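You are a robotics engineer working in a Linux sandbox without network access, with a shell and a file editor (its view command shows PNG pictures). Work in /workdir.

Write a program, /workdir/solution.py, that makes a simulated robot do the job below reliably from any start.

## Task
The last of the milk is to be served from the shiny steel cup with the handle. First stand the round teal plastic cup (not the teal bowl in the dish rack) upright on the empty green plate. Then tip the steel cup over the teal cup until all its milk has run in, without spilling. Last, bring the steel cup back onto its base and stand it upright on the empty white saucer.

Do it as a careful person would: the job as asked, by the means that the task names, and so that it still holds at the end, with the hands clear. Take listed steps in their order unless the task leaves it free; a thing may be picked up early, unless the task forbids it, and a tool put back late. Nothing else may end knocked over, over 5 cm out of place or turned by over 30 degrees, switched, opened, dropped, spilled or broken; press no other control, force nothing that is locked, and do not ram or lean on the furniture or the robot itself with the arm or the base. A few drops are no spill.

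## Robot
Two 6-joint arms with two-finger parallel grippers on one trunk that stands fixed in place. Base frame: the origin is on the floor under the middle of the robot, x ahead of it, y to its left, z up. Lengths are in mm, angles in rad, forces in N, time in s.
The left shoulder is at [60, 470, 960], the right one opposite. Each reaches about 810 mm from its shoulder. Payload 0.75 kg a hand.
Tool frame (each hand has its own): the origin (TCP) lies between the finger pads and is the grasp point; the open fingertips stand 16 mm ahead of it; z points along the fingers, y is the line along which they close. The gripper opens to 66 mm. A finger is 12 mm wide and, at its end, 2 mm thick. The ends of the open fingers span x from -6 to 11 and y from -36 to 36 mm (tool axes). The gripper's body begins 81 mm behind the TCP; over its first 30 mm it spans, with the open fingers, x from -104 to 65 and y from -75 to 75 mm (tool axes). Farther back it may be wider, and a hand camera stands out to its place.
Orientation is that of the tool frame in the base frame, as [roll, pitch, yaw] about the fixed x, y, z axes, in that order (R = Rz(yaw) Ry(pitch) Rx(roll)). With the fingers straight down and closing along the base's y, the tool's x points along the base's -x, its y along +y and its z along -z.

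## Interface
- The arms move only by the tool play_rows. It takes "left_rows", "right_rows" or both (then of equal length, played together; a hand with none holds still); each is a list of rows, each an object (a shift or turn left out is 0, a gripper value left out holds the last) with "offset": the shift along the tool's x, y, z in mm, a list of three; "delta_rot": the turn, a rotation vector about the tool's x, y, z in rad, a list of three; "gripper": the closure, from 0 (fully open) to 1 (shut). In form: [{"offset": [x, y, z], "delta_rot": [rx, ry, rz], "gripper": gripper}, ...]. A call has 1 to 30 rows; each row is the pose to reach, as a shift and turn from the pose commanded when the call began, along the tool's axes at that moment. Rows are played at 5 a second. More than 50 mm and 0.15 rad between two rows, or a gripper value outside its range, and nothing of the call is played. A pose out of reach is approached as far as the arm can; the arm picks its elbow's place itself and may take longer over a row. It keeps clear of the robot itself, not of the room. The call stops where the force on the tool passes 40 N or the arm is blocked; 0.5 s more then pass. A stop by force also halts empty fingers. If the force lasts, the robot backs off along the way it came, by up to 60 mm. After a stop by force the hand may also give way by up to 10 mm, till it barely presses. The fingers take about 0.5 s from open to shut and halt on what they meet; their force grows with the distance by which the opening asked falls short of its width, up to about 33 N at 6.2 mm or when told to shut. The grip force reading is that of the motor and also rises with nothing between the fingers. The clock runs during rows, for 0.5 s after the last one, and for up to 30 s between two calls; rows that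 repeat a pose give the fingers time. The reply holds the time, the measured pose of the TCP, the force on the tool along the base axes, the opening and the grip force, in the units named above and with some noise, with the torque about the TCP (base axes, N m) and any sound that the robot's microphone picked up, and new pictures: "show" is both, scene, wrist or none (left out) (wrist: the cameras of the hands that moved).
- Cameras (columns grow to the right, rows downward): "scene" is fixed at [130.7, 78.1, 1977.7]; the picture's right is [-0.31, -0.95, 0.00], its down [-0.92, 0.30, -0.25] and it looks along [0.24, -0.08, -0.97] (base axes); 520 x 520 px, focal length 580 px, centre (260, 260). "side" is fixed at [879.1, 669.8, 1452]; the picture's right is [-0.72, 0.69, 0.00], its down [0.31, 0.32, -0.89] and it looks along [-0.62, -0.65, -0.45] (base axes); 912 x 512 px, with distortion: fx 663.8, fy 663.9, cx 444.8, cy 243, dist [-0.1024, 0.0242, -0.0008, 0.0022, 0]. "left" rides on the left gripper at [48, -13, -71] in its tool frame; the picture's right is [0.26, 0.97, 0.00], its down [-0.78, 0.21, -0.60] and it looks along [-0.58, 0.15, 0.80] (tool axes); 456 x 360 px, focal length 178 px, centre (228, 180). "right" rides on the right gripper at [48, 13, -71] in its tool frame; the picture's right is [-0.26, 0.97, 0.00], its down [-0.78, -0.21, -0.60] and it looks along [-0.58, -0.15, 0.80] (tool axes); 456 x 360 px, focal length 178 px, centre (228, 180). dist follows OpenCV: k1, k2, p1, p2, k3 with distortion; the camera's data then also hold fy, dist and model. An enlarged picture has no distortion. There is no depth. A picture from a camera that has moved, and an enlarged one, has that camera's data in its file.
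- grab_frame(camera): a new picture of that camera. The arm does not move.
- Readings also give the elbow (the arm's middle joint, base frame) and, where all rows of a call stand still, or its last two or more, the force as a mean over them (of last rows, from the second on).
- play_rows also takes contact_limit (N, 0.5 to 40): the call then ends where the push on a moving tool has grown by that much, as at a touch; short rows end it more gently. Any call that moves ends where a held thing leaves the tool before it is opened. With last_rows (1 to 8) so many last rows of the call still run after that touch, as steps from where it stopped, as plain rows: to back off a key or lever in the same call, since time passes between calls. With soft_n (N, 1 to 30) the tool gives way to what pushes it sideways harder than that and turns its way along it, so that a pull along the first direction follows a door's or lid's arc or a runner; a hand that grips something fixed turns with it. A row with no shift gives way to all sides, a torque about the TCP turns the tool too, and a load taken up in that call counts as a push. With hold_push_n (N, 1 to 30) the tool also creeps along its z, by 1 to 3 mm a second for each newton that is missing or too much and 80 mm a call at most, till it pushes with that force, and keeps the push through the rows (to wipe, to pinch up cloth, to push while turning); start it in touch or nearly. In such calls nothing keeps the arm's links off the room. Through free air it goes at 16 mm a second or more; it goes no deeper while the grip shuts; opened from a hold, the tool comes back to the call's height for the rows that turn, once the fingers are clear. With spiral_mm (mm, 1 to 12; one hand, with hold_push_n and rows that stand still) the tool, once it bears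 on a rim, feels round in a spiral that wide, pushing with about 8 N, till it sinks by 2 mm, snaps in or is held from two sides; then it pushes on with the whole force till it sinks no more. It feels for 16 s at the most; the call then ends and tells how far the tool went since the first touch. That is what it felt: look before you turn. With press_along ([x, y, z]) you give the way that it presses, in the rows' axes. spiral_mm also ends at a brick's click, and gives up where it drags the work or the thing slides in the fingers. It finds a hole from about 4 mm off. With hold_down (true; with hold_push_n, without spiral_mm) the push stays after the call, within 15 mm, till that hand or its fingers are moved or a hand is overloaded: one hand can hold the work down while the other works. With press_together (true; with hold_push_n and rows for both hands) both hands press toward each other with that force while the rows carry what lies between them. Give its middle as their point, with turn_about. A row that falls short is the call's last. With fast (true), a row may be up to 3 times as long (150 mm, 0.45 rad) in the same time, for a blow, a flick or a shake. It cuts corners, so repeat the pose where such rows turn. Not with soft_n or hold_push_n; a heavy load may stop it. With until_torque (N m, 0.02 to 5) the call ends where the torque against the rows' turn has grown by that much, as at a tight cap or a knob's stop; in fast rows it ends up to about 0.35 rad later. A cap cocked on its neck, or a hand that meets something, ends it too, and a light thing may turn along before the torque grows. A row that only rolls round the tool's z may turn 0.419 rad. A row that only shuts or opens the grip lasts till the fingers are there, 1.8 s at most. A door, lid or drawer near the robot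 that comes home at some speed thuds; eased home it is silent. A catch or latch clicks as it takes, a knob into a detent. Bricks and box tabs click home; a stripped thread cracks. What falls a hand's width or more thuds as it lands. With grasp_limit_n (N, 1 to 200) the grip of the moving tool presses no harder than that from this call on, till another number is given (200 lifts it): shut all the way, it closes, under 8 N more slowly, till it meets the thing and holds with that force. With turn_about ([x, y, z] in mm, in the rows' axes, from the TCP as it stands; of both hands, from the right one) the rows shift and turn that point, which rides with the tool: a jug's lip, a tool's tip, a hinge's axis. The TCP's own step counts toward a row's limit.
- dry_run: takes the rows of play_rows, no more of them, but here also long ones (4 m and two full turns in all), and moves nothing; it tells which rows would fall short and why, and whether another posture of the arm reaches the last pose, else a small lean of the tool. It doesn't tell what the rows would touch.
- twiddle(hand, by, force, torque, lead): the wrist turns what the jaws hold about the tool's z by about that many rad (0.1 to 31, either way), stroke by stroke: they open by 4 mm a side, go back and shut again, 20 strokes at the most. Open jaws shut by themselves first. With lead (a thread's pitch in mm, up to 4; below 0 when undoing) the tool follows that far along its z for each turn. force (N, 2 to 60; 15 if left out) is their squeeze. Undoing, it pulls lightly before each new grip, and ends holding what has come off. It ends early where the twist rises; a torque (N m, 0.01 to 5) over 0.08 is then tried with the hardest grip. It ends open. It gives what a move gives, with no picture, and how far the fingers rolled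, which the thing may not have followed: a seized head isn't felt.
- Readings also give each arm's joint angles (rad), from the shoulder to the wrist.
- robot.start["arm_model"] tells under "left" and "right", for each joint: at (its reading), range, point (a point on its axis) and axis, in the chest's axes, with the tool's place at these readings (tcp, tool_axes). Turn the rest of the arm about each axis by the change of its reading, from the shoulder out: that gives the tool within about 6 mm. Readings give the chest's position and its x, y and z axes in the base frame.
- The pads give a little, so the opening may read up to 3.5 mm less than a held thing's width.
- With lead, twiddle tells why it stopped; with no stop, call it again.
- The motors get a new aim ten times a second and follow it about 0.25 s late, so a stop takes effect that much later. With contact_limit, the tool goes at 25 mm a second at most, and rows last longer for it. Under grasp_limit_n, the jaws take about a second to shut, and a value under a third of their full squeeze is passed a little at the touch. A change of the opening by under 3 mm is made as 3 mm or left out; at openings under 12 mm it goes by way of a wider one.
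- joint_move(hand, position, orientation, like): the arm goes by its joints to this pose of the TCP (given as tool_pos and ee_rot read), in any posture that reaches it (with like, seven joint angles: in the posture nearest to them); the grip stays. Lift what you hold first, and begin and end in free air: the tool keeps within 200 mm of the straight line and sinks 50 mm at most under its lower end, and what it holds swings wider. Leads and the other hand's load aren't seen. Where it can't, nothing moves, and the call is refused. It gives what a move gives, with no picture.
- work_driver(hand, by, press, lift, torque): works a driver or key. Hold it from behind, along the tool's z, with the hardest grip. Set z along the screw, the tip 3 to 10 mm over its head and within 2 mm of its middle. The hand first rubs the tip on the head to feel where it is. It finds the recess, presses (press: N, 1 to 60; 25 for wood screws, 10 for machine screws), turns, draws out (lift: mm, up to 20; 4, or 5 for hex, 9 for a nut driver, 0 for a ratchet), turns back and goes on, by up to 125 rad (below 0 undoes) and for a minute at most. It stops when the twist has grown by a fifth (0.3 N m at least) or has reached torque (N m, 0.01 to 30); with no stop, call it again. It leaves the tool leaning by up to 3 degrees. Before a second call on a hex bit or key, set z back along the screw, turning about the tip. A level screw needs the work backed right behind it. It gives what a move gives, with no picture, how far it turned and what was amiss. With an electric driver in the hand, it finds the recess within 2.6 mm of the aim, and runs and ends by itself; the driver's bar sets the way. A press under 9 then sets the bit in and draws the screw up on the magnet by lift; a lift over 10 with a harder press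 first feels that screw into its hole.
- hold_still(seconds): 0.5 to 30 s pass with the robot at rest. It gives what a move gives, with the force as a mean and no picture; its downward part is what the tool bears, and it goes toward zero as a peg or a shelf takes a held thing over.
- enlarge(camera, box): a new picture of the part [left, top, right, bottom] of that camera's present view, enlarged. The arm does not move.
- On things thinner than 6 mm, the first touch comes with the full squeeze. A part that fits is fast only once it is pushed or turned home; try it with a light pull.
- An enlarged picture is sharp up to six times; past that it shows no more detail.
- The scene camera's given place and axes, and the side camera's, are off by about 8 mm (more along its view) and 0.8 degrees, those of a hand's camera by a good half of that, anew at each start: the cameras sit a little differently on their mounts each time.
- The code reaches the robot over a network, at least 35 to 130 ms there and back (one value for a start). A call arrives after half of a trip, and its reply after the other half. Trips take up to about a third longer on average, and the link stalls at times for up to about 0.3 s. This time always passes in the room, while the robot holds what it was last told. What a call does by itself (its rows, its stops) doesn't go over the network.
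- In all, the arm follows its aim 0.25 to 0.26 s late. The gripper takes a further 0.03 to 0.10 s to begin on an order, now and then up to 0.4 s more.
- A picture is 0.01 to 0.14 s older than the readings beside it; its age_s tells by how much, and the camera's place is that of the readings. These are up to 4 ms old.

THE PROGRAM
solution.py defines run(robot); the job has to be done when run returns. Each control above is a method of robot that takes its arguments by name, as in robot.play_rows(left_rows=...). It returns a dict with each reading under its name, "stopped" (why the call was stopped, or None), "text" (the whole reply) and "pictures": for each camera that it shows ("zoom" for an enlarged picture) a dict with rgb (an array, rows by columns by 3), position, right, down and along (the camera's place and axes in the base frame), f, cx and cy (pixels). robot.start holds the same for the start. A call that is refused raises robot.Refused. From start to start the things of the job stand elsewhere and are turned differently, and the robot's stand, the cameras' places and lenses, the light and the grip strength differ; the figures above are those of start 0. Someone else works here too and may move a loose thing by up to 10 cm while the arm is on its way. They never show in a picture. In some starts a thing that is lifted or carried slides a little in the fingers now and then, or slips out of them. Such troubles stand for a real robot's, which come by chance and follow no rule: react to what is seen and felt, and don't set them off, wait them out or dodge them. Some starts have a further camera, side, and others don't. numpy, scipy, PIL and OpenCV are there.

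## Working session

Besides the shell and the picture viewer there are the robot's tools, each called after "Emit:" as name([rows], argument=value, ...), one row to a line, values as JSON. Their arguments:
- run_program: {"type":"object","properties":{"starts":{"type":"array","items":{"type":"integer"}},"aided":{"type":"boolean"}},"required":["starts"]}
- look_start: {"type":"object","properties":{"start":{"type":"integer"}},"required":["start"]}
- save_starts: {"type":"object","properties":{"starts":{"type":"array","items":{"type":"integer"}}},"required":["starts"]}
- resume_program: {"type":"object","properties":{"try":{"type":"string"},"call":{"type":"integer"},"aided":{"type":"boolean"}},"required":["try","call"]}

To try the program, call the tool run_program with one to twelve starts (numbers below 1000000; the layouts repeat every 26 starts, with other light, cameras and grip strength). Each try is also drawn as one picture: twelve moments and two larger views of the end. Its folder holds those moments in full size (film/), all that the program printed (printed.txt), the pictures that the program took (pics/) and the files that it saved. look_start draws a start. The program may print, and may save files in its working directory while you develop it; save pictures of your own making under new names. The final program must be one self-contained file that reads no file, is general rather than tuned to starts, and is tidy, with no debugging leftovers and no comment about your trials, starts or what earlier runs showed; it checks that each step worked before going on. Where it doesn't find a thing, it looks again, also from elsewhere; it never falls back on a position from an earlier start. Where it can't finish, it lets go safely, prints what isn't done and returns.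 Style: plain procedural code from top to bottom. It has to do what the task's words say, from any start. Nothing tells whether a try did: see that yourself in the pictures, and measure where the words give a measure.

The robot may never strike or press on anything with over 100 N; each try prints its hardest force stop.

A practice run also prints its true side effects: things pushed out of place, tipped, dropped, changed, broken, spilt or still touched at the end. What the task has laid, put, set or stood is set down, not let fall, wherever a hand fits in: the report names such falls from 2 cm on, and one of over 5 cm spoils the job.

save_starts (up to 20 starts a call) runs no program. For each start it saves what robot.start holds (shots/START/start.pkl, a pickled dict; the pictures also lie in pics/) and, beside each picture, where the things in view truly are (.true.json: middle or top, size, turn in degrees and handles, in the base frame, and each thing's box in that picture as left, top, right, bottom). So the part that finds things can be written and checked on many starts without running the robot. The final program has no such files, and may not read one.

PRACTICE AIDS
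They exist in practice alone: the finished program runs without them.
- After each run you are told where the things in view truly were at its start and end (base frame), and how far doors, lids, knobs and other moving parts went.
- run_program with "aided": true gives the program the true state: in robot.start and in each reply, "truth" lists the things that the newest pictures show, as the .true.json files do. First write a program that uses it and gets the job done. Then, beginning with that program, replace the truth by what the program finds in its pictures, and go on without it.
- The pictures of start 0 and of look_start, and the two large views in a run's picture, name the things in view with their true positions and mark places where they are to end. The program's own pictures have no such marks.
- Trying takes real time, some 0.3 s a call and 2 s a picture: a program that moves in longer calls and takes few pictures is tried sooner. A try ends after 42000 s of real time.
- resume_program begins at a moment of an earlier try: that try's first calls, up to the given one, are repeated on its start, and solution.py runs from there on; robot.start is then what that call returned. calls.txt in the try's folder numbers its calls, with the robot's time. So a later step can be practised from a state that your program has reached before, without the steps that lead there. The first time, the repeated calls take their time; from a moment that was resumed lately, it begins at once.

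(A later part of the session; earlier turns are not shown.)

```bash
cd /workdir && wc -l dev/p1.py dev/p2.py dev/p3.py && cat dev/p1.py
```

```text
  347 dev/p1.py
  404 dev/p2.py
  582 dev/p3.py
 1333 total
"""Serves the last of the milk.

The teal cup is carried by its rim to the green plate. The steel cup (the "pot") is turned by its rim till its
handle is at hand, taken with one finger through the handle, emptied slowly and stood on the saucer.
Things are found by fitting their outlines to pictures, and the free hand's camera guides the working hand.
Poses are 4 x 4 matrices in mm and rad. A grasp is the tool's pose in the axes of the thing that it holds.
"""
import cv2
import numpy as np
from scipy.spatial.transform import Rotation

X, Y, UP = np.eye(3)
OTHER = {"left": "right", "right": "left"}
SIDE = {"left": 1, "right": -1}

# The arms: waist, shoulder, elbow, forearm roll, wrist pitch, wrist roll. The wrist is never let come straight.
SHOULDER = {"left": np.array([60.0, 470.0, 960.0]), "right": np.array([60.0, -470.0, 960.0])}
UPPER_ARM, FOREARM, HAND, CRANK = 305.94, 300.0, 200.0, 0.1974
LOWEST = np.array([-1.65, -1.1, 0.52, -2.85, 0.2, -2.9])
HIGHEST = np.array([1.65, 1.15, 2.55, 2.85, 2.05, 2.9])
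# The shoulder lifts the pot only while its burden, the mean reach of all the weight that it bears, is under this.
STRENGTH = 460.0
# Balls (x, y, z, radius; tool axes) that enclose the gripper behind its fingers, and one finger's corners.
GRIPPER = np.array([[0, y, -98, 26] for y in (-52, -26, 0, 26, 52)]
                   + [[-82, 0, -112, 32], [-45, 0, -118, 22], [48, 13, -80, 17], [48, -13, -80, 17],
                      [0, 0, -140, 36], [0, 0, -172, 34], [0, 0, -200, 40]], float)
FINGER = np.array([[8, 0, 16], [-3, 0, 16], [8, 2, 16], [-3, 2, 16], [19, 6, -43], [19, 25, -43],
                   [-28, 25, -56], [-28, 7, -56], [26, 7, -56], [26, 27, -56]], float)

# The things. outline: (radius, height) of the wall; rings: (radius, height, sign of the edge); paint: the mix of
# red, green and blue in which the thing stands out; sign: 0 where it may be lighter or darker than what is round it.
COUNTER = 900.0
WELL, LIFT = 10.0, 32.0
SLIDES = np.radians([180, 155, 205])
WORK_AREA = np.array([[270.0, -500.0], [780.0, 450.0]])
SHAPES = {
    "cup": {"outline": [(23.5, 0), (43.5, 24), (48.8, 51)], "rings": [(46.0, 51, 1)], "oval": 1.026,
            "paint": (-0.7, 0, 0.6), "sign": 1, "sure": 0.6, "inset": 0.92, "size": 58},
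    "plate": {"outline": [(60, 9), (90, 21), (89.5, 23)], "rings": [(80.3, 22, 1), (84.4, 23, -1)], "oval": 1.0,
              "paint": (-0.5, 1, -0.5), "sign": 1, "sure": 0.36, "inset": 0.75, "size": 92},
    "saucer": {"outline": [(45, 9), (70, 21), (69.5, 23)], "rings": [(65.2, 22.5, -1), (63.0, 22, 1)], "oval": 1.0,
               "paint": (0.5, 0.5, 0), "sign": 1, "sure": 0.4, "inset": 0.82, "size": 72},
    "pot": {"outline": [(37, 0), (42, 39), (30, 85)], "rings": [(30, 85, 0), (28.3, 85, -1)], "oval": 1.0,
            "paint": (0.33, 0.34, 0.33), "sign": 0, "sure": 0.5, "inset": 0.85, "size": 88},
}
HANDLE = np.array([[31, 0, 78], [73.8, 0, 71.7], [69.2, 0, 34.5], [39, 0, 22.5]])
HANDLE_RADIUS = 3.8
# The fingers shut further than this only on a handle that lies behind their pads, where it is not held fast.
ON_PADS = 8.3
SHAKES = np.array([[0, 0, 0], [1, 1, 1], [-1, -1, -1], [0, 0, 0], [1, -1, 1], [-1, 1, -1],
                   [-1, -1, 1], [1, 1, -1], [-1, 1, 1], [1, -1, -1], [0, 0, 0]])
NAMES = {"cup": "teal cup", "plate": "green plate", "saucer": "white saucer", "pot": "steel cup"}

# Pouring. Stages: the pot's tilt (degrees), its gap over the cup's rim, and the rows that it takes to get there.
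LIP, LIP_AHEAD = np.array([-29.0, 0, 85]), 6.0
POUR = [(0, 38, 0), (42, 24, 18), (56, 12, 10), (66, 8, 7), (86, 7, 12), (102, 7, 10), (126, 8, 14)]

state = {}
world = {}


class Trouble(Exception):
    """A step did not work out."""


# ---------------------------------------------------------------- poses

def unit(v):
    return v / np.linalg.norm(v)


def shift(v):
    T = np.eye(4)
    T[:3, 3] = v
    return T


def turn(v):
    T = np.eye(4)
    T[:3, :3] = cv2.Rodrigues(np.asarray(v, float))[0]
    return T


def turn_about(point, v):
    return shift(point) @ turn(v) @ shift(-point)


def frame(origin, z, y):
    T = shift(origin)
    z = unit(z)
    y = unit(y - z * (y @ z))
    T[:3, :3] = np.column_stack([np.cross(y, z), y, z])
    return T


def inv(T):
    return np.linalg.inv(T)


def at(T, points):
    return points @ T[:3, :3].T + T[:3, 3]


def rotation(T):
    return Rotation.from_matrix(T[:3, :3]).as_rotvec()


def bearing(v):
    return np.arctan2(v[1], v[0])


def compass(angle):
    return np.array([np.cos(angle), np.sin(angle), 0.0])


def lean(T):
    """The turn that tips the vertical onto the pose's z."""
    axis = np.cross(UP, T[:3, 2])
    return axis * np.arccos(np.clip(T[2, 2], -1, 1)) / max(np.linalg.norm(axis), 1e-9)


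def tilt_of(T):
    return np.degrees(np.linalg.norm(lean(T)))


def standing(T):
    """The pose without its turn about its own axis."""
    return shift(T[:3, 3]) @ turn(lean(T))


def yaw(T):
    return bearing((turn(-lean(T)) @ T)[:3, 0])


def upright(origin, angle=0.0):
    return shift(origin) @ turn(angle * UP)


def raised(T, height):
    return shift(height * UP) @ T


def apart(A, B):
    """The distance between two things' feet, along the counter."""
    return np.linalg.norm(A[:2, 3] - B[:2, 3])


def steps(A, B, length, angle):
    """How many steps of that length and angle lead from one pose to the other."""
    far = np.linalg.norm(B[:3, 3] - A[:3, 3]) / length
    return max(1, int(np.ceil(max(far, np.linalg.norm(rotation(inv(A) @ B)) / angle))))


def between(A, B, length, angle):
    n, spin = steps(A, B, length, angle), rotation(inv(A) @ B)
    return [shift((B[:3, 3] - A[:3, 3]) * k / n) @ A @ turn(spin * k / n) for k in range(1, n + 1)]


def pointing(heading, pitch):
    """The tool's axes with the fingers along that heading, pitched down, and the hand's camera under them."""
    return turn(heading * UP) @ turn((pitch + np.pi / 2) * Y)


# ---------------------------------------------------------------- the arms' geometry

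def forward(hand, q):
    slope = q[1] + q[2] - np.pi / 2
    elbow = UPPER_ARM * np.array([np.sin(q[1] + CRANK), 0, np.cos(q[1] + CRANK)])
    wrist = upright(SHOULDER[hand], q[0]) @ shift(elbow) @ turn(slope * Y) @ shift(FOREARM * X)
    return wrist @ turn(q[3] * X) @ turn(q[4] * Y) @ turn(q[5] * X) @ shift(HAND * X) @ turn(np.pi / 2 * Y)


def inverse(hand, tool):
    wrist = tool[:3, 3] - HAND * tool[:3, 2] - SHOULDER[hand]
    d = np.clip(np.linalg.norm(wrist), 50, UPPER_ARM + FOREARM - 0.01)
    waist, rise = bearing(wrist), np.arctan2(wrist[2], np.hypot(wrist[0], wrist[1]))
    shoulder = np.pi / 2 - rise - CRANK - np.arccos((UPPER_ARM ** 2 + d * d - FOREARM ** 2) / (2 * UPPER_ARM * d))
    slope = np.arccos((FOREARM ** 2 + d * d - UPPER_ARM ** 2) / (2 * FOREARM * d)) - rise
    M = turn(-slope * Y) @ turn(-waist * UP) @ tool @ turn(-np.pi / 2 * Y)
    return np.array([waist, shoulder, slope + np.pi / 2 - shoulder, np.arctan2(M[1, 0], -M[2, 0]),
                     np.arccos(np.clip(M[0, 0], -1, 1)), np.arctan2(M[0, 1], M[0, 2])])


def slack(q):
    return np.minimum(q - LOWEST, HIGHEST - q)


def burden(hand, tool, pot):
    q = inverse(hand, tool)
    reaches = (np.array([at(tool, -HAND * UP), tool[:3, 3], pot[:3, 3]]) - SHOULDER[hand]) @ compass(q[0])
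    return 0.38 * UPPER_ARM * np.sin(q[1] + CRANK) + reaches @ [0.35, 0.15, 0.12]


def balls(hand, tool, opening=24.0):
    """Middles and radii of balls that enclose the fingers, the gripper and the forearm."""
    q = inverse(hand, tool)
    fingers = [[0, s * (opening / 2 + r / 2), z, r] for s in (-1, 1) for z, r in ((8, 9), (-15, 14), (-45, 24))]
    near = np.vstack([fingers, GRIPPER])
    wrist = tool[:3, 3] - HAND * tool[:3, 2]
    elbow = SHOULDER[hand] + UPPER_ARM * (np.sin(q[1] + CRANK) * compass(q[0]) + np.cos(q[1] + CRANK) * UP)
    arm = wrist + np.linspace(0.2, 1, 5)[:, None] * (elbow - wrist)
    return np.vstack([at(tool, near[:, :3]), arm]), np.r_[near[:, 3], np.full(5, 36.0)]


def circle(radius, height, oval=1.0, n=72):
    a = np.arange(n) * 2 * np.pi / n
    return np.stack([radius * oval * np.cos(a), radius / oval * np.sin(a), np.full(n, float(height))], 1)


def skin(kind, n=72):
    return np.vstack([circle(r, z, SHAPES[kind]["oval"], n) for r, z in SHAPES[kind]["outline"]])


def room(points, radii, skip=()):
    """How far balls stay from the things on the counter, whose places are known only roughly."""
    posts = [(T[:3, 3], SHAPES[kind]["outline"][1][0] + 12, T[2, 3] + SHAPES[kind]["outline"][-1][1])
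             for kind, T in world.items() if kind not in skip]
    if "pot" in world and "handle" not in skip:
        posts += [(at(world["pot"], r * X), 9, world["pot"][2, 3] + 83) for r in (40, 55, 70)]
    least = np.inf
    for middle, radius, top in posts:
        out, over = np.linalg.norm(points[:, :2] - middle[:2], axis=1) - radius, points[:, 2] - top
        gap = np.hypot(np.maximum(out, 0), np.maximum(over, 0)) + np.minimum(np.maximum(out, over), 0)
        least = min(least, np.min(gap - radii))
    return least


def body_room(kind, T):
    """How far the cup or the pot would stay from the other things in this pose."""
    if kind == "cup":
        return room(at(T, skin("cup", 12)), 0, ("cup",))
    return room(at(T, np.vstack([skin("pot", 12), HANDLE])), 0, ("pot", "handle"))


def clearance(hand, tool, skip=(), opening=24.0):
    """How far the arm stays from the counter, the things on it and the other arm."""
    points, radii = balls(hand, tool, opening)
    others, other_radii = balls(OTHER[hand], tool_pose(OTHER[hand]), 66.0)
    arms = np.min(np.linalg.norm(points[:, None] - others, axis=2) - radii[:, None] - other_radii) - 25
    return min(room(points, radii, skip), np.min(points[:, 2] - radii) - COUNTER, arms)


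def cost(hand, tools, skip=(), opening=24.0):
    """How awkward these poses are: 0 with room to spare at every joint and all round, infinite where one can't be."""
    qs = np.array([inverse(hand, tool) for tool in tools])
    if slack(qs).min() < 0 or np.abs(np.diff(qs, axis=0)).max(initial=0) > 2.0:
        return np.inf
    free = min(clearance(hand, tool, skip, opening) for tool in tools)
    if free < 5:
        return np.inf
    return np.sum(np.maximum(1 - slack(qs).min(0) / 0.25, 0) ** 2) + max(1 - free / 25, 0) ** 2


def cheapest(options, limit=np.inf):
    """Of (cost, choice) pairs, the one with the least cost; (infinity, None) if none stays under the limit."""
    return min((o for o in options if o[0] < limit), key=lambda o: o[0], default=(np.inf, None))


# ---------------------------------------------------------------- moving

def tool_pose(hand):
    reading = state["reading"]
    T = shift(reading[hand + "_tool_pos"])
    T[:3, :3] = Rotation.from_euler("xyz", reading[hand + "_ee_rot"]).as_matrix()
    return T


def opening_of(hand):
    return state["reading"][hand + "_opening"]


def play(hand, rows, **options):
    reply = state["reading"] = state["robot"].play_rows(**{hand + "_rows": rows}, **options)
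    if reply["stopped"]:
        state["drift"][hand] = np.array([0.0, 1, 0, 0, 0, 0])
        if state["held"] and "force" in reply["stopped"] and overload(hand, state["held"], [held_pose()]) > -15:
            state["strength"] -= 10
        raise Trouble(f"the {hand} arm was stopped: {reply['stopped']}")


def order_for(hand, q):
    """What to ask for so that the joints come to q: each trails by its friction, the shoulder more when reaching."""
    reach = np.linalg.norm(forward(hand, q)[:2, 3] - SHOULDER[hand][:2])
    trail = np.radians([0.12, 0.2 + 0.0013 * reach, 0.36, 0.15, 0.18, 0.18])
    return forward(hand, q + trail * (state["drift"][hand] - [0, 1, 0, 0, 0, 0]))


def follow(hand, path):
    """Moves through a list of joint angles, five a second; each call starts anew from where the arm has got to."""
    path = list(path)
    while path:
        q = inverse(hand, tool_pose(hand))
        first = last = order_for(hand, q)
        rows = []
        while path and len(rows) < 25:
            state["drift"][hand] = np.clip(state["drift"][hand] + (path[0] - q) / 0.002, -1, 1)
            q = path.pop(0)
            for last in between(last, order_for(hand, q), 45, 0.14):
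                move = inv(first) @ last
                rows.append({"offset": move[:3, 3].tolist(), "delta_rot": rotation(move).tolist()})
        play(hand, rows[:30])


def trace(hand, tools):
    path = np.array([inverse(hand, tool) for tool in [tool_pose(hand)] + tools])
    if slack(path[1:]).min() < min(-0.12, slack(path[0]).min() - 0.03) or np.abs(np.diff(path, axis=0)).max() > 1.0:
        raise Trouble(f"the {hand} arm does not reach")
    follow(hand, path[1:])


def line(hand, tool, length=15.0, angle=0.08):
    trace(hand, between(tool_pose(hand), tool, length, angle))


def settle(hand, tool, within=2.5):
    for _ in range(4):
        if steps(tool_pose(hand), tool, within, 0.02) == 1:
            return
        line(hand, tool, 5.0)


def travel(hand, tool):
    """Takes the empty hand through free air by its joints, over the top if the direct way is not clear."""
    start, goal = inverse(hand, tool_pose(hand)), inverse(hand, tool)
    ends = min(clearance(hand, T, opening=66.0) for T in (tool_pose(hand), tool))
    options = []
    for lift in (0.0, 0.12, 0.25, 0.4):
        up = np.array([0, -lift, 0, 0, 0, 0])
        path = [start]
        for q in (start + up, goal + up, goal):
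            n = int(np.ceil(np.max(np.abs(q - path[-1]) / [0.06, 0.06, 0.07, 0.14, 0.12, 0.14])))
            path += list(np.linspace(path[-1], q, n + 1)[1:])
        free = min(clearance(hand, forward(hand, q), opening=66.0) for q in path)
        options.append((lift + max(min(40, ends - 3) - free, 0), path[1:]))
    follow(hand, cheapest(options)[1])


def park(hand):
    """Takes the hand aside, out of the scene camera's way."""
    tool = shift([300, SIDE[hand] * 470, 1160]) @ pointing(0, 1.2)
    if steps(tool_pose(hand), tool, 60, 0.5) > 1:
        travel(hand, tool)


def open_to(hand, opening, **options):
    play(hand, [{"gripper": 1 - opening / 66}] * 2, **options)
```

```bash
cd /workdir && cat dev/p2.py
```

```text
# ---------------------------------------------------------------- pictures

def project(picture, points):
    d = points - picture["position"]
    depth = np.maximum(d @ picture["along"], 1.0)
    return np.stack([picture["cx"] + picture["f"] * (d @ picture["right"]) / depth,
                     picture["cy"] + picture["f"] * (d @ picture["down"]) / depth], -1)


def pixels_per_mm(picture, point):
    return picture["f"] / max((point - picture["position"]) @ picture["along"], 1.0)


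def moved_camera(picture, T):
    axes = {name: T[:3, :3] @ picture[name] for name in ("right", "down", "along")}
    return dict(picture, position=at(T, np.asarray(picture["position"])), **axes)


def lens(camera):
    """The camera's data as it stands now."""
    return state["lens"][camera] if camera == "scene" else moved_camera(state["lens"][camera], tool_pose(camera))


def middle(kind, T):
    return at(T, SHAPES[kind]["outline"][-1][1] / 2 * UP)


def blot(picture, points):
    hull = cv2.convexHull(np.clip(project(picture, points), -9999, 9999).astype(np.int32))
    cv2.fillConvexPoly(picture["mask"], hull, 0)
    cv2.polylines(picture["mask"], [hull], True, 0, int(picture["f"] / 45) % 30 + 1)


def snap(camera, around, radius=None):
    """A picture, enlarged to that radius round a point if one is given. Its mask is 0 where the robot is in the way."""
    view = lens(camera)
    if radius is None:
        picture = state["robot"].grab_frame(camera=camera)["pictures"][camera]
    else:
        size = np.array(view["rgb"].shape[1::-1])
        uv = project(view, around + radius * np.vstack([circle(np.cos(a), np.sin(a), n=8) for a in (-1.2, -0.6, 0, 0.6, 1.2)]))
        low, high = np.clip(uv.min(0), 0, size).astype(int), np.clip(uv.max(0), 0, size).astype(int)
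        if np.min(high - low) < 20:
            return None
        picture = state["robot"].enlarge(camera=camera, box=low.tolist() + high.tolist())["pictures"]["zoom"]
    picture = dict(picture, position=view["position"], mask=np.ones(picture["rgb"].shape[:2], np.float32))
    for hand in SIDE:
        if hand == camera:
            for s in (-1, 1):
                blot(picture, at(tool_pose(hand), (FINGER + opening_of(hand) / 2 * Y) * [1, s, 1]))
            continue
        for point, r in zip(*balls(hand, tool_pose(hand), opening_of(hand))):
            if 60 < (point - view["position"]) @ view["along"] < (around - view["position"]) @ view["along"] + 20:
                centre = np.clip(project(picture, point), -9999, 9999).astype(int).tolist()
                size = (r + 18 * (camera == "scene")) * pixels_per_mm(picture, point)
                cv2.circle(picture["mask"], centre, int(size), 0, -1)
    return picture


def sample(image, uv):
    grid = uv.reshape(-1, uv.shape[-2], 2).astype(np.float32)
    values = cv2.remap(image, grid[..., 0], grid[..., 1], cv2.INTER_LINEAR, borderMode=cv2.BORDER_CONSTANT)
    return values.reshape(uv.shape[:-1] + image.shape[2:])


def visible(picture, uv):
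    inside = np.all((uv > 3) & (uv < np.array(picture["mask"].shape[::-1]) - 4), axis=-1)
    return inside & (sample(picture["mask"], uv) > 0.5)


def tint(kind, picture, blur):
    if (kind, blur) not in picture:
        mix = np.log(picture["rgb"].astype(np.float32) + 20) @ np.float32(SHAPES[kind]["paint"])
        picture[kind, blur] = cv2.GaussianBlur(mix, (0, 0), blur)
    return picture[kind, blur]


def slopes(kind, picture, scale):
    """The directions in which the picture's tint rises, as vectors of length 1 where an edge is clear."""
    blur = max(0.7, 2 ** (round(2 * np.log2(0.8 * scale)) / 2))
    if (kind, blur, "slopes") not in picture:
        image = tint(kind, picture, blur)
        g = np.dstack([cv2.Sobel(image, cv2.CV_32F, 1, 0), cv2.Sobel(image, cv2.CV_32F, 0, 1)]) * np.float32(blur / 8)
        g /= np.sqrt((g * g).sum(2, keepdims=True) + np.float32(0.012 ** 2))
        picture[kind, blur, "slopes"] = g * picture["mask"][..., None]
    return picture[kind, blur, "slopes"]


# ---------------------------------------------------------------- fitting a thing's edges to a picture

def pieces(line_3d, line_2d, n, sign):
    s = np.r_[0, np.cumsum(np.linalg.norm(np.diff(line_2d, axis=0), axis=1))]
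    points = np.stack([np.interp(np.linspace(0, s[-1], n + 1), s, line_3d[:, i]) for i in range(3)], 1)
    return np.column_stack([points[:-1], points[1:], np.full(n, sign)])


def body_edges(kind, T, picture):
    """A thing's outline and rings as the camera sees them: rows of start, end (in its own axes) and sign."""
    shape, body = SHAPES[kind], skin(kind)
    uv = project(picture, at(T, body))
    order = cv2.convexHull(uv.astype(np.float32), returnPoints=False).ravel()
    order = np.r_[order, order[0]]
    edges = [pieces(body[order], uv[order], 120, shape["sign"])]
    for radius, height, sign in shape["rings"]:
        if unit(at(inv(T), picture["position"]) - height * UP)[2] > 0.12:
            ring = circle(radius, height, shape["oval"])[np.r_[0, 71:-1:-1]]
            edges.append(pieces(ring, project(picture, at(T, ring)), 60, sign))
    return np.vstack(edges)


def handle_edges(T, picture):
    eye, edges = at(inv(T), picture["position"]), []
    radii, heights = np.array(SHAPES["pot"]["outline"]).T
    for a, b in zip(HANDLE[:-1], HANDLE[1:]):
        side = HANDLE_RADIUS * unit(np.cross(b - a, a - eye))
        n = int(np.linalg.norm(np.cross(b - a, unit(a - eye))) / 3) + 1
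        for s in (side, -side):
            points = a + s + np.linspace(0.1, 0.9, n + 1)[:, None] * (b - a)
            ray = points[:-1, None] + np.arange(3, 140, 4)[:, None] * unit(eye - a)
            inside = np.hypot(ray[..., 0], ray[..., 1]) < np.interp(ray[..., 2], heights, radii, left=0, right=0)
            edges.append(np.column_stack([points[:-1], points[1:], np.zeros(n)])[~inside.any(1)])
    return np.vstack(edges)


def all_edges(kind, T, picture, handle):
    edges = body_edges(kind, T, picture)
    return np.vstack([edges, handle_edges(T, picture)]) if kind == "pot" and handle else edges


def laid_out(edges, T, picture):
    """The edges' middles in the room, and their runs and outward normals in the picture."""
    a, b = at(T, edges[:, :3]), at(T, edges[:, 3:6])
    run = project(picture, b) - project(picture, a)
    return (a + b) / 2, run, run[:, ::-1] * [1, -1] / np.maximum(np.linalg.norm(run, axis=1), 1e-6)[:, None]


def agreement(kind, edges, T, picture, shifts=np.zeros((1, 3))):
    """For each shift of the thing and each edge, how well the picture has an edge there: -1 to 1."""
    points, _, normal = laid_out(edges, T, picture)
    g = sample(slopes(kind, picture, pixels_per_mm(picture, T[:3, 3])), project(picture, shifts[:, None] + points))
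    inward = -g[..., 0] * normal[:, 0] - g[..., 1] * normal[:, 1]
    across = g[..., 0] * normal[:, 1] - g[..., 1] * normal[:, 0]
    return np.where(edges[:, 6] == 0, inward ** 2 - across ** 2, edges[:, 6] * inward * np.abs(inward))


def quality(kind, T, picture, handle):
    edges = all_edges(kind, T, picture, handle)
    seen = visible(picture, project(picture, laid_out(edges, T, picture)[0]))
    return agreement(kind, edges, T, picture).sum() / max(seen.sum(), 0.55 * len(edges))


def coloured(kind, T, picture):
    """Whether the picture has the thing's colour just inside its outline."""
    uv = project(picture, at(T, body_edges(kind, T, picture)[:120, :3]))
    uv = uv.mean(0) + SHAPES[kind]["inset"] * (uv - uv.mean(0))
    r, g, b = sample(picture["rgb"], uv)[visible(picture, uv)].T + 10.0
    grey = np.maximum(np.maximum(r, g), b) < 1.4 * np.minimum(np.minimum(r, g), b)
    right = {"cup": (g > 1.35 * r) & (b > 1.35 * r) & (b > 0.85 * g), "plate": (g > 1.15 * r) & (g > 1.15 * b),
             "saucer": grey & (g > 125), "pot": grey}[kind]
    return np.sum(~right) <= 0.45 * len(right)


def likely(kind, T, picture, shifts, count, handle):
    """The few shifts of a pose that fit the picture best, as (score, pose)."""
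    score = agreement(kind, all_edges(kind, T, picture, handle)[::2], T, picture, shifts).mean(1)
    found = []
    for _ in range(count):
        i = np.argmax(score)
        found.append((score[i], shift(shifts[i]) @ T))
        score[np.linalg.norm(shifts - shifts[i], axis=1) < 9] = -1
    return found


def edge_offsets(kind, picture, uv, run, normal, sign, reach):
    """How far along its normal the picture's edge lies from each piece, and how strong it is."""
    s = np.arange(-np.ceil(reach) - 1, np.ceil(reach) + 1.1, 0.5)
    across = uv[:, None] + s[:, None] * normal[:, None]
    profile = sum(sample(tint(kind, picture, 0.7), across + k * run[:, None]) for k in (-0.33, 0, 0.33)) / 3
    usable = visible(picture, across[:, [0, -1]]).all(1)[:, None]
    fall = cv2.blur((profile[:, :-2] - profile[:, 2:]) * usable, (1, 5)) * usable
    g = np.where(sign[:, None] == 0, np.abs(fall), np.maximum(fall * sign[:, None], 0))
    peak = g[:, 1:-1] * ((g[:, 1:-1] >= g[:, :-2]) & (g[:, 1:-1] > g[:, 2:]))
    i, k = np.arange(len(uv)), np.argmax(peak * np.exp(-(s[2:-2] / reach) ** 2), 1)
    left, centre, right = g[i, k], g[i, k + 1], g[i, k + 2]
    return s[k + 2] + 0.25 * np.clip((right - left) / np.maximum(2 * centre - left - right, 1e-6), -1, 1), peak[i, k]


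def refine(kind, start, picture, handle, depth, tilt, spin):
    """Draws a pose onto the picture's edges; depth (mm), tilt and spin (rad) say how far it may be off in these."""
    pivot = middle(kind, start)
    scale, ray = pixels_per_mm(picture, pivot), unit(pivot - picture["position"])
    prior = np.zeros((6, 6))
    prior[:3, :3] = np.eye(3) / 30 ** 2 + np.outer(ray, ray) / depth ** 2
    prior[3:, 3:] = start[:3, :3] @ np.diag(1 / np.array([tilt, tilt, spin]) ** 2) @ start[:3, :3].T
    x, T = np.zeros(6), start
    for reach in np.maximum(scale * np.array([4, 3, 2, 1.5, 1.2, 1.2]), 1.5):
        edges = all_edges(kind, T, picture, handle)
        points, run, normal = laid_out(edges, T, picture)
        uv = project(picture, points)
        offset, strength = edge_offsets(kind, picture, uv, run, normal, edges[:, 6], reach)
        nudges = [axis + 0 * points for axis in np.eye(3)] + [np.cross(axis, points - pivot - x[:3]) for axis in np.eye(3)]
        J = np.column_stack([((project(picture, points + 0.001 * d) - uv) * normal).sum(1) / 0.001 for d in nudges])
        dx = np.zeros(6)
        for _ in range(4):
            w = strength / (strength + 0.04) / (1 + ((offset - J @ dx) / (0.35 * reach)) ** 2) ** 2 / max(scale, 1) ** 2
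            dx = np.linalg.solve(J.T @ (w[:, None] * J) + prior, J.T @ (w * offset) - prior @ x)
        x += dx
        T = shift(x[:3]) @ turn_about(pivot, x[3:]) @ start
    return T


def with_handle(T, picture):
    """The pot's pose turned about its axis till the handle fits, or None if no handle stands out."""
    angles, score = np.radians(np.arange(0, 360, 3.0)), []
    for angle in angles:
        turned = T @ turn(angle * UP)
        edges = handle_edges(turned, picture)
        score.append(agreement("pot", edges, turned, picture).sum() / np.sqrt(len(edges) + 20) if len(edges) else 0)
    best = np.argmax(score)
    rival = np.max(np.array(score)[np.cos(angles - angles[best]) < np.cos(0.5)])
    return T @ turn(angles[best] * UP) if score[best] > max(1.3, 1.2 * rival) else None


def shifts_round(point, picture, reach):
    """A grid of shifts, as fine across the view and along it as the picture can tell apart."""
    view = point - picture["position"]
    grid = np.arange(-reach, reach + 0.1, max(1.6, reach / 25, 1.1 / pixels_per_mm(picture, point)))
    deep = min(reach + 2, 30)
    n = min(round(deep / (0.025 * np.linalg.norm(view))), 5)
    depths = np.arange(-n, n + 1) * deep / max(n, 1)
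    return np.stack(np.meshgrid(grid, grid, depths), -1).reshape(-1, 3) @ frame(point, view, picture["down"])[:3, :3].T


def best_near(kind, guess, picture, reach, handle, tilt, spin):
    """Tries shaken starts within reach of a guess, then close round the best so far. Straying counts against a pose."""
    ray, spread = unit(middle(kind, guess) - picture["position"]), np.array([tilt, tilt, spin])
    best, chosen = -np.inf, guess
    for k, shake in enumerate(SHAKES):
        centre, span, count = (guess, reach, 3) if k < 3 else (chosen, min(reach, 5), 1)
        pivot = middle(kind, centre)
        centre = turn_about(pivot, centre[:3, :3] @ (shake * spread / 2)) @ centre
        for _, T in likely(kind, centre, picture, shifts_round(pivot, picture, span), count, handle):
            for _ in range(2):
                T = refine(kind, T, picture, handle, min(reach, 15), 0.7 * tilt, min(0.6 * spin, 0.2))
                stray = np.r_[rotation(inv(guess) @ T) / spread, (middle(kind, T) - middle(kind, guess)) @ ray / reach]
                score = quality(kind, T, picture, handle) - 0.015 * stray @ stray
                if score > best:
                    best, chosen = score, T
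        if k == 2 and best < 0.15:
            break
    return chosen


def fit(kind, guess, picture, reach, turned, tilt):
    """The best pose within reach of a guess and its quality. turned: the guess's turn about its axis can be trusted."""
    T = best_near(kind, guess, picture, reach, turned, tilt, 2.0 if kind == "cup" and not turned else tilt / 2)
    if kind == "pot" and not turned and quality(kind, T, picture, False) > 0.25:
        handled = with_handle(T, picture)
        if handled is None:
            return 0.0, T
        T = best_near(kind, handled, picture, 5, True, 0.03, 0.12)
    return quality(kind, T, picture, True) * (1 if coloured(kind, T, picture) else 0.7), T


def portrait(camera, kind, T, margin, behind):
    """An enlarged picture of a thing. behind: None, or the kind and pose of another thing that hides part of it."""
    picture = snap(camera, middle(kind, T), SHAPES[kind]["size"] + margin)
    if picture is not None and behind is not None:
        blot(picture, at(behind[1], skin(behind[0], 24)))
    return picture


def sight(camera, kind, guess, reach, turned=False, tilt=0.06, behind=None, strict=1.0):
    """The pose of a thing near a guess as this camera sees it, or None. After a miss, a hand's camera asks less."""
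    if camera != "scene":
        strict = min(strict, max(1 - 0.06 * state["missed"].count(kind), 0.8))
    picture = portrait(camera, kind, guess, reach, behind)
    score, T = (0, None) if picture is None else fit(kind, guess, picture, reach, turned, tilt)
    return T if score > SHAPES[kind]["sure"] * strict else None


def still_there(camera, kind, T, behind):
    picture = portrait(camera, kind, T, 6, behind)
    return picture is not None and fit(kind, T, picture, 4, True, 0.02)[0] > 0.5 * SHAPES[kind]["sure"]


def search(camera, kind, low, high):
    """Looks for an upright thing anywhere between two corners on the counter; its pose or None."""
    picture = snap(camera, np.r_[(low + high) / 2, COUNTER])
    tile, heights = (160, [0]) if camera == "scene" else (70, [-22, 0, 22])
    found = []
    for x in np.arange(low[0] + tile / 2, high[0] + tile / 2, tile):
        for y in np.arange(low[1] + tile / 2, high[1] + tile / 2, tile):
            T = upright([x, y, COUNTER])
            scale = pixels_per_mm(picture, T[:3, 3])
            if scale < 2 and visible(picture, project(picture, at(T, circle(0.6 * tile, 30, n=8)))).any():
                grid = np.arange(-tile / 2, tile / 2, max(2.0, 1.1 / scale))
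                found += likely(kind, T, picture, np.stack(np.meshgrid(grid, grid, heights), -1).reshape(-1, 3), 3, False)
    tried = []
    for score, T in sorted(found, key=lambda f: -f[0])[:25]:
        if len(tried) < 4 and score > 0.12 and coloured(kind, T, picture) and all(apart(T, t) > 30 for t in tried):
            tried.append(T)
            T = sight(camera, kind, T, 20, tilt=0.03 if camera == "scene" else 0.06)
            if T is not None:
                return T
    return None


def search_round(hand, kind, spot, reach):
    return search(hand, kind, np.maximum(spot - reach, WORK_AREA[0]), np.minimum(spot + reach, WORK_AREA[1]))


def calibrate(hand):
    """Finds where the hand's camera truly sits, from its fingertips, seen against two different backgrounds."""
    shots = []
    for tool in (shift([380, SIDE[hand] * 350, 1110]) @ pointing(-0.4 * SIDE[hand], 1.45), None):
        park(hand) if tool is None else travel(hand, tool)
        shots.append(state["robot"].enlarge(camera=hand, box=[114, 90, 342, 270])["pictures"]["zoom"])
    view = moved_camera(shots[1], inv(tool_pose(hand)))
    bright = cv2.GaussianBlur(np.maximum(shots[0]["rgb"], shots[1]["rgb"]).max(2).astype(np.float32), (0, 0), 0.7)
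    rows, columns = np.indices(bright.shape)
    A, b, half = np.zeros((3, 3)), np.zeros(3), opening_of(hand) / 2
    for s in (-1, 1):
        tip, beyond = project(view, np.array([[11, s * (half + 1), 16], [12, s * (half + 0.5), 16]]))
        near = np.hypot(columns - tip[0], rows - tip[1]) < 0.22 * view["f"]
        dark, light = np.percentile(bright[near], [4, 70])
        blob = ((bright < dark + 0.35 * (light - dark)) & near).astype(np.uint8)
        count, labels, stats, _ = cv2.connectedComponentsWithStats(cv2.morphologyEx(blob, cv2.MORPH_OPEN, np.ones((3, 3))))
        if count < 2:
            return
        finger = np.argwhere(labels == 1 + np.argmax(stats[1:, 4]))[:, ::-1]
        out = finger @ unit(beyond - tip)
        u, v = (finger[out > out.max() - 1].mean(0) - [view["cx"], view["cy"]]) / view["f"]
        ray = unit(view["along"] + u * view["right"] + v * view["down"])
        across = np.eye(3) - np.outer(ray, ray)
        A, b = A + across, b + across @ [7.7, s * (half + 0.45), 16.2]
    position = np.linalg.solve(A, b)
    if np.linalg.norm(position - view["position"]) < 15:
        state["lens"][hand]["position"] = position


# ---------------------------------------------------------------- knowing where things are

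def note(kind, T):
    """Remembers a thing as standing upright where it was seen, on the counter or in a dish."""
    dishes = [dish for dish in ("plate", "saucer") if kind in ("cup", "pot") and dish in world]
    height = COUNTER + WELL * any(apart(T, world[dish]) < 60 for dish in dishes)
    world[kind] = upright([T[0, 3], T[1, 3], height], yaw(T))


def looking(hand, heading, pitch, point, distance):
    """The tool pose from which its camera sees a point at that distance, between the fingers."""
    ray = distance * unit(np.array([-0.21, 0.13 * SIDE[hand], 0.97]))
    return shift(point) @ pointing(heading, pitch) @ shift(-ray - state["lens"][hand]["position"])


def overlook(hands, point, distance):
    """Brings the camera of one of these hands steeply over a point, and tells which."""
    options = []
    for hand in hands:
        for pitch in np.arange(0.5, 1.25, 0.1):
            tool = looking(hand, bearing(point - SHOULDER[hand]), pitch, point, distance)
            far = np.linalg.norm(point - SHOULDER[hand]) / 500
            options.append((cost(hand, [tool], opening=66.0) - 2 * pitch + far, (hand, tool)))
    choice = cheapest(options)[1]
    if choice is None:
        raise Trouble("no hand's camera can be brought over the place")
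    travel(*choice)
    return choice[0]


def find(kind):
    """Looks for a thing where it last was, then all over the scene picture, then with the hands' cameras."""
    doubted = state["missed"].count(kind) % 3 == 2
    T = sight("scene", kind, world[kind], 25, tilt=0.03, strict=0.9) if kind in world and not doubted else None
    if T is None and not doubted:
        T = search("scene", kind, *WORK_AREA)
    if T is not None:
        ray = middle(kind, T) - lens("scene")["position"]
        T = shift(ray * (COUNTER + WELL / 2 - T[2, 3]) / ray[2]) @ T
    spots = [world[kind][:2, 3]] if kind in world else []
    for spot in spots + [(600, 100), (600, -200), (380, 220), (380, -220), (700, 150), (700, -300)]:
        if T is None:
            hand = overlook(SIDE, np.r_[spot, COUNTER + 30], 310)
            T = search_round(hand, kind, np.array(spot), 210)
            park(hand)
    if T is None:
        state["missed"].append(kind)
        raise Trouble(f"the {NAMES[kind]} is not to be seen standing on the counter")
    note(kind, T)


def stands_on(kind, dish):
    return kind in world and dish in world and apart(world[kind], world[dish]) < {"cup": 30, "pot": 18}[kind]


def milk_in_cup():
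    """Whether the teal cup is white inside, as far as the scene camera sees into it."""
    picture = portrait("scene", "cup", world["cup"], 10, None)
    uv = project(picture, at(world["cup"], np.vstack([circle(r, 20) for r in (6, 12, 18)])))
    red, green, _ = sample(picture["rgb"], uv)[visible(picture, uv)].T
    return np.sum(red > 0.75 * green) >= len(red) / 3
```

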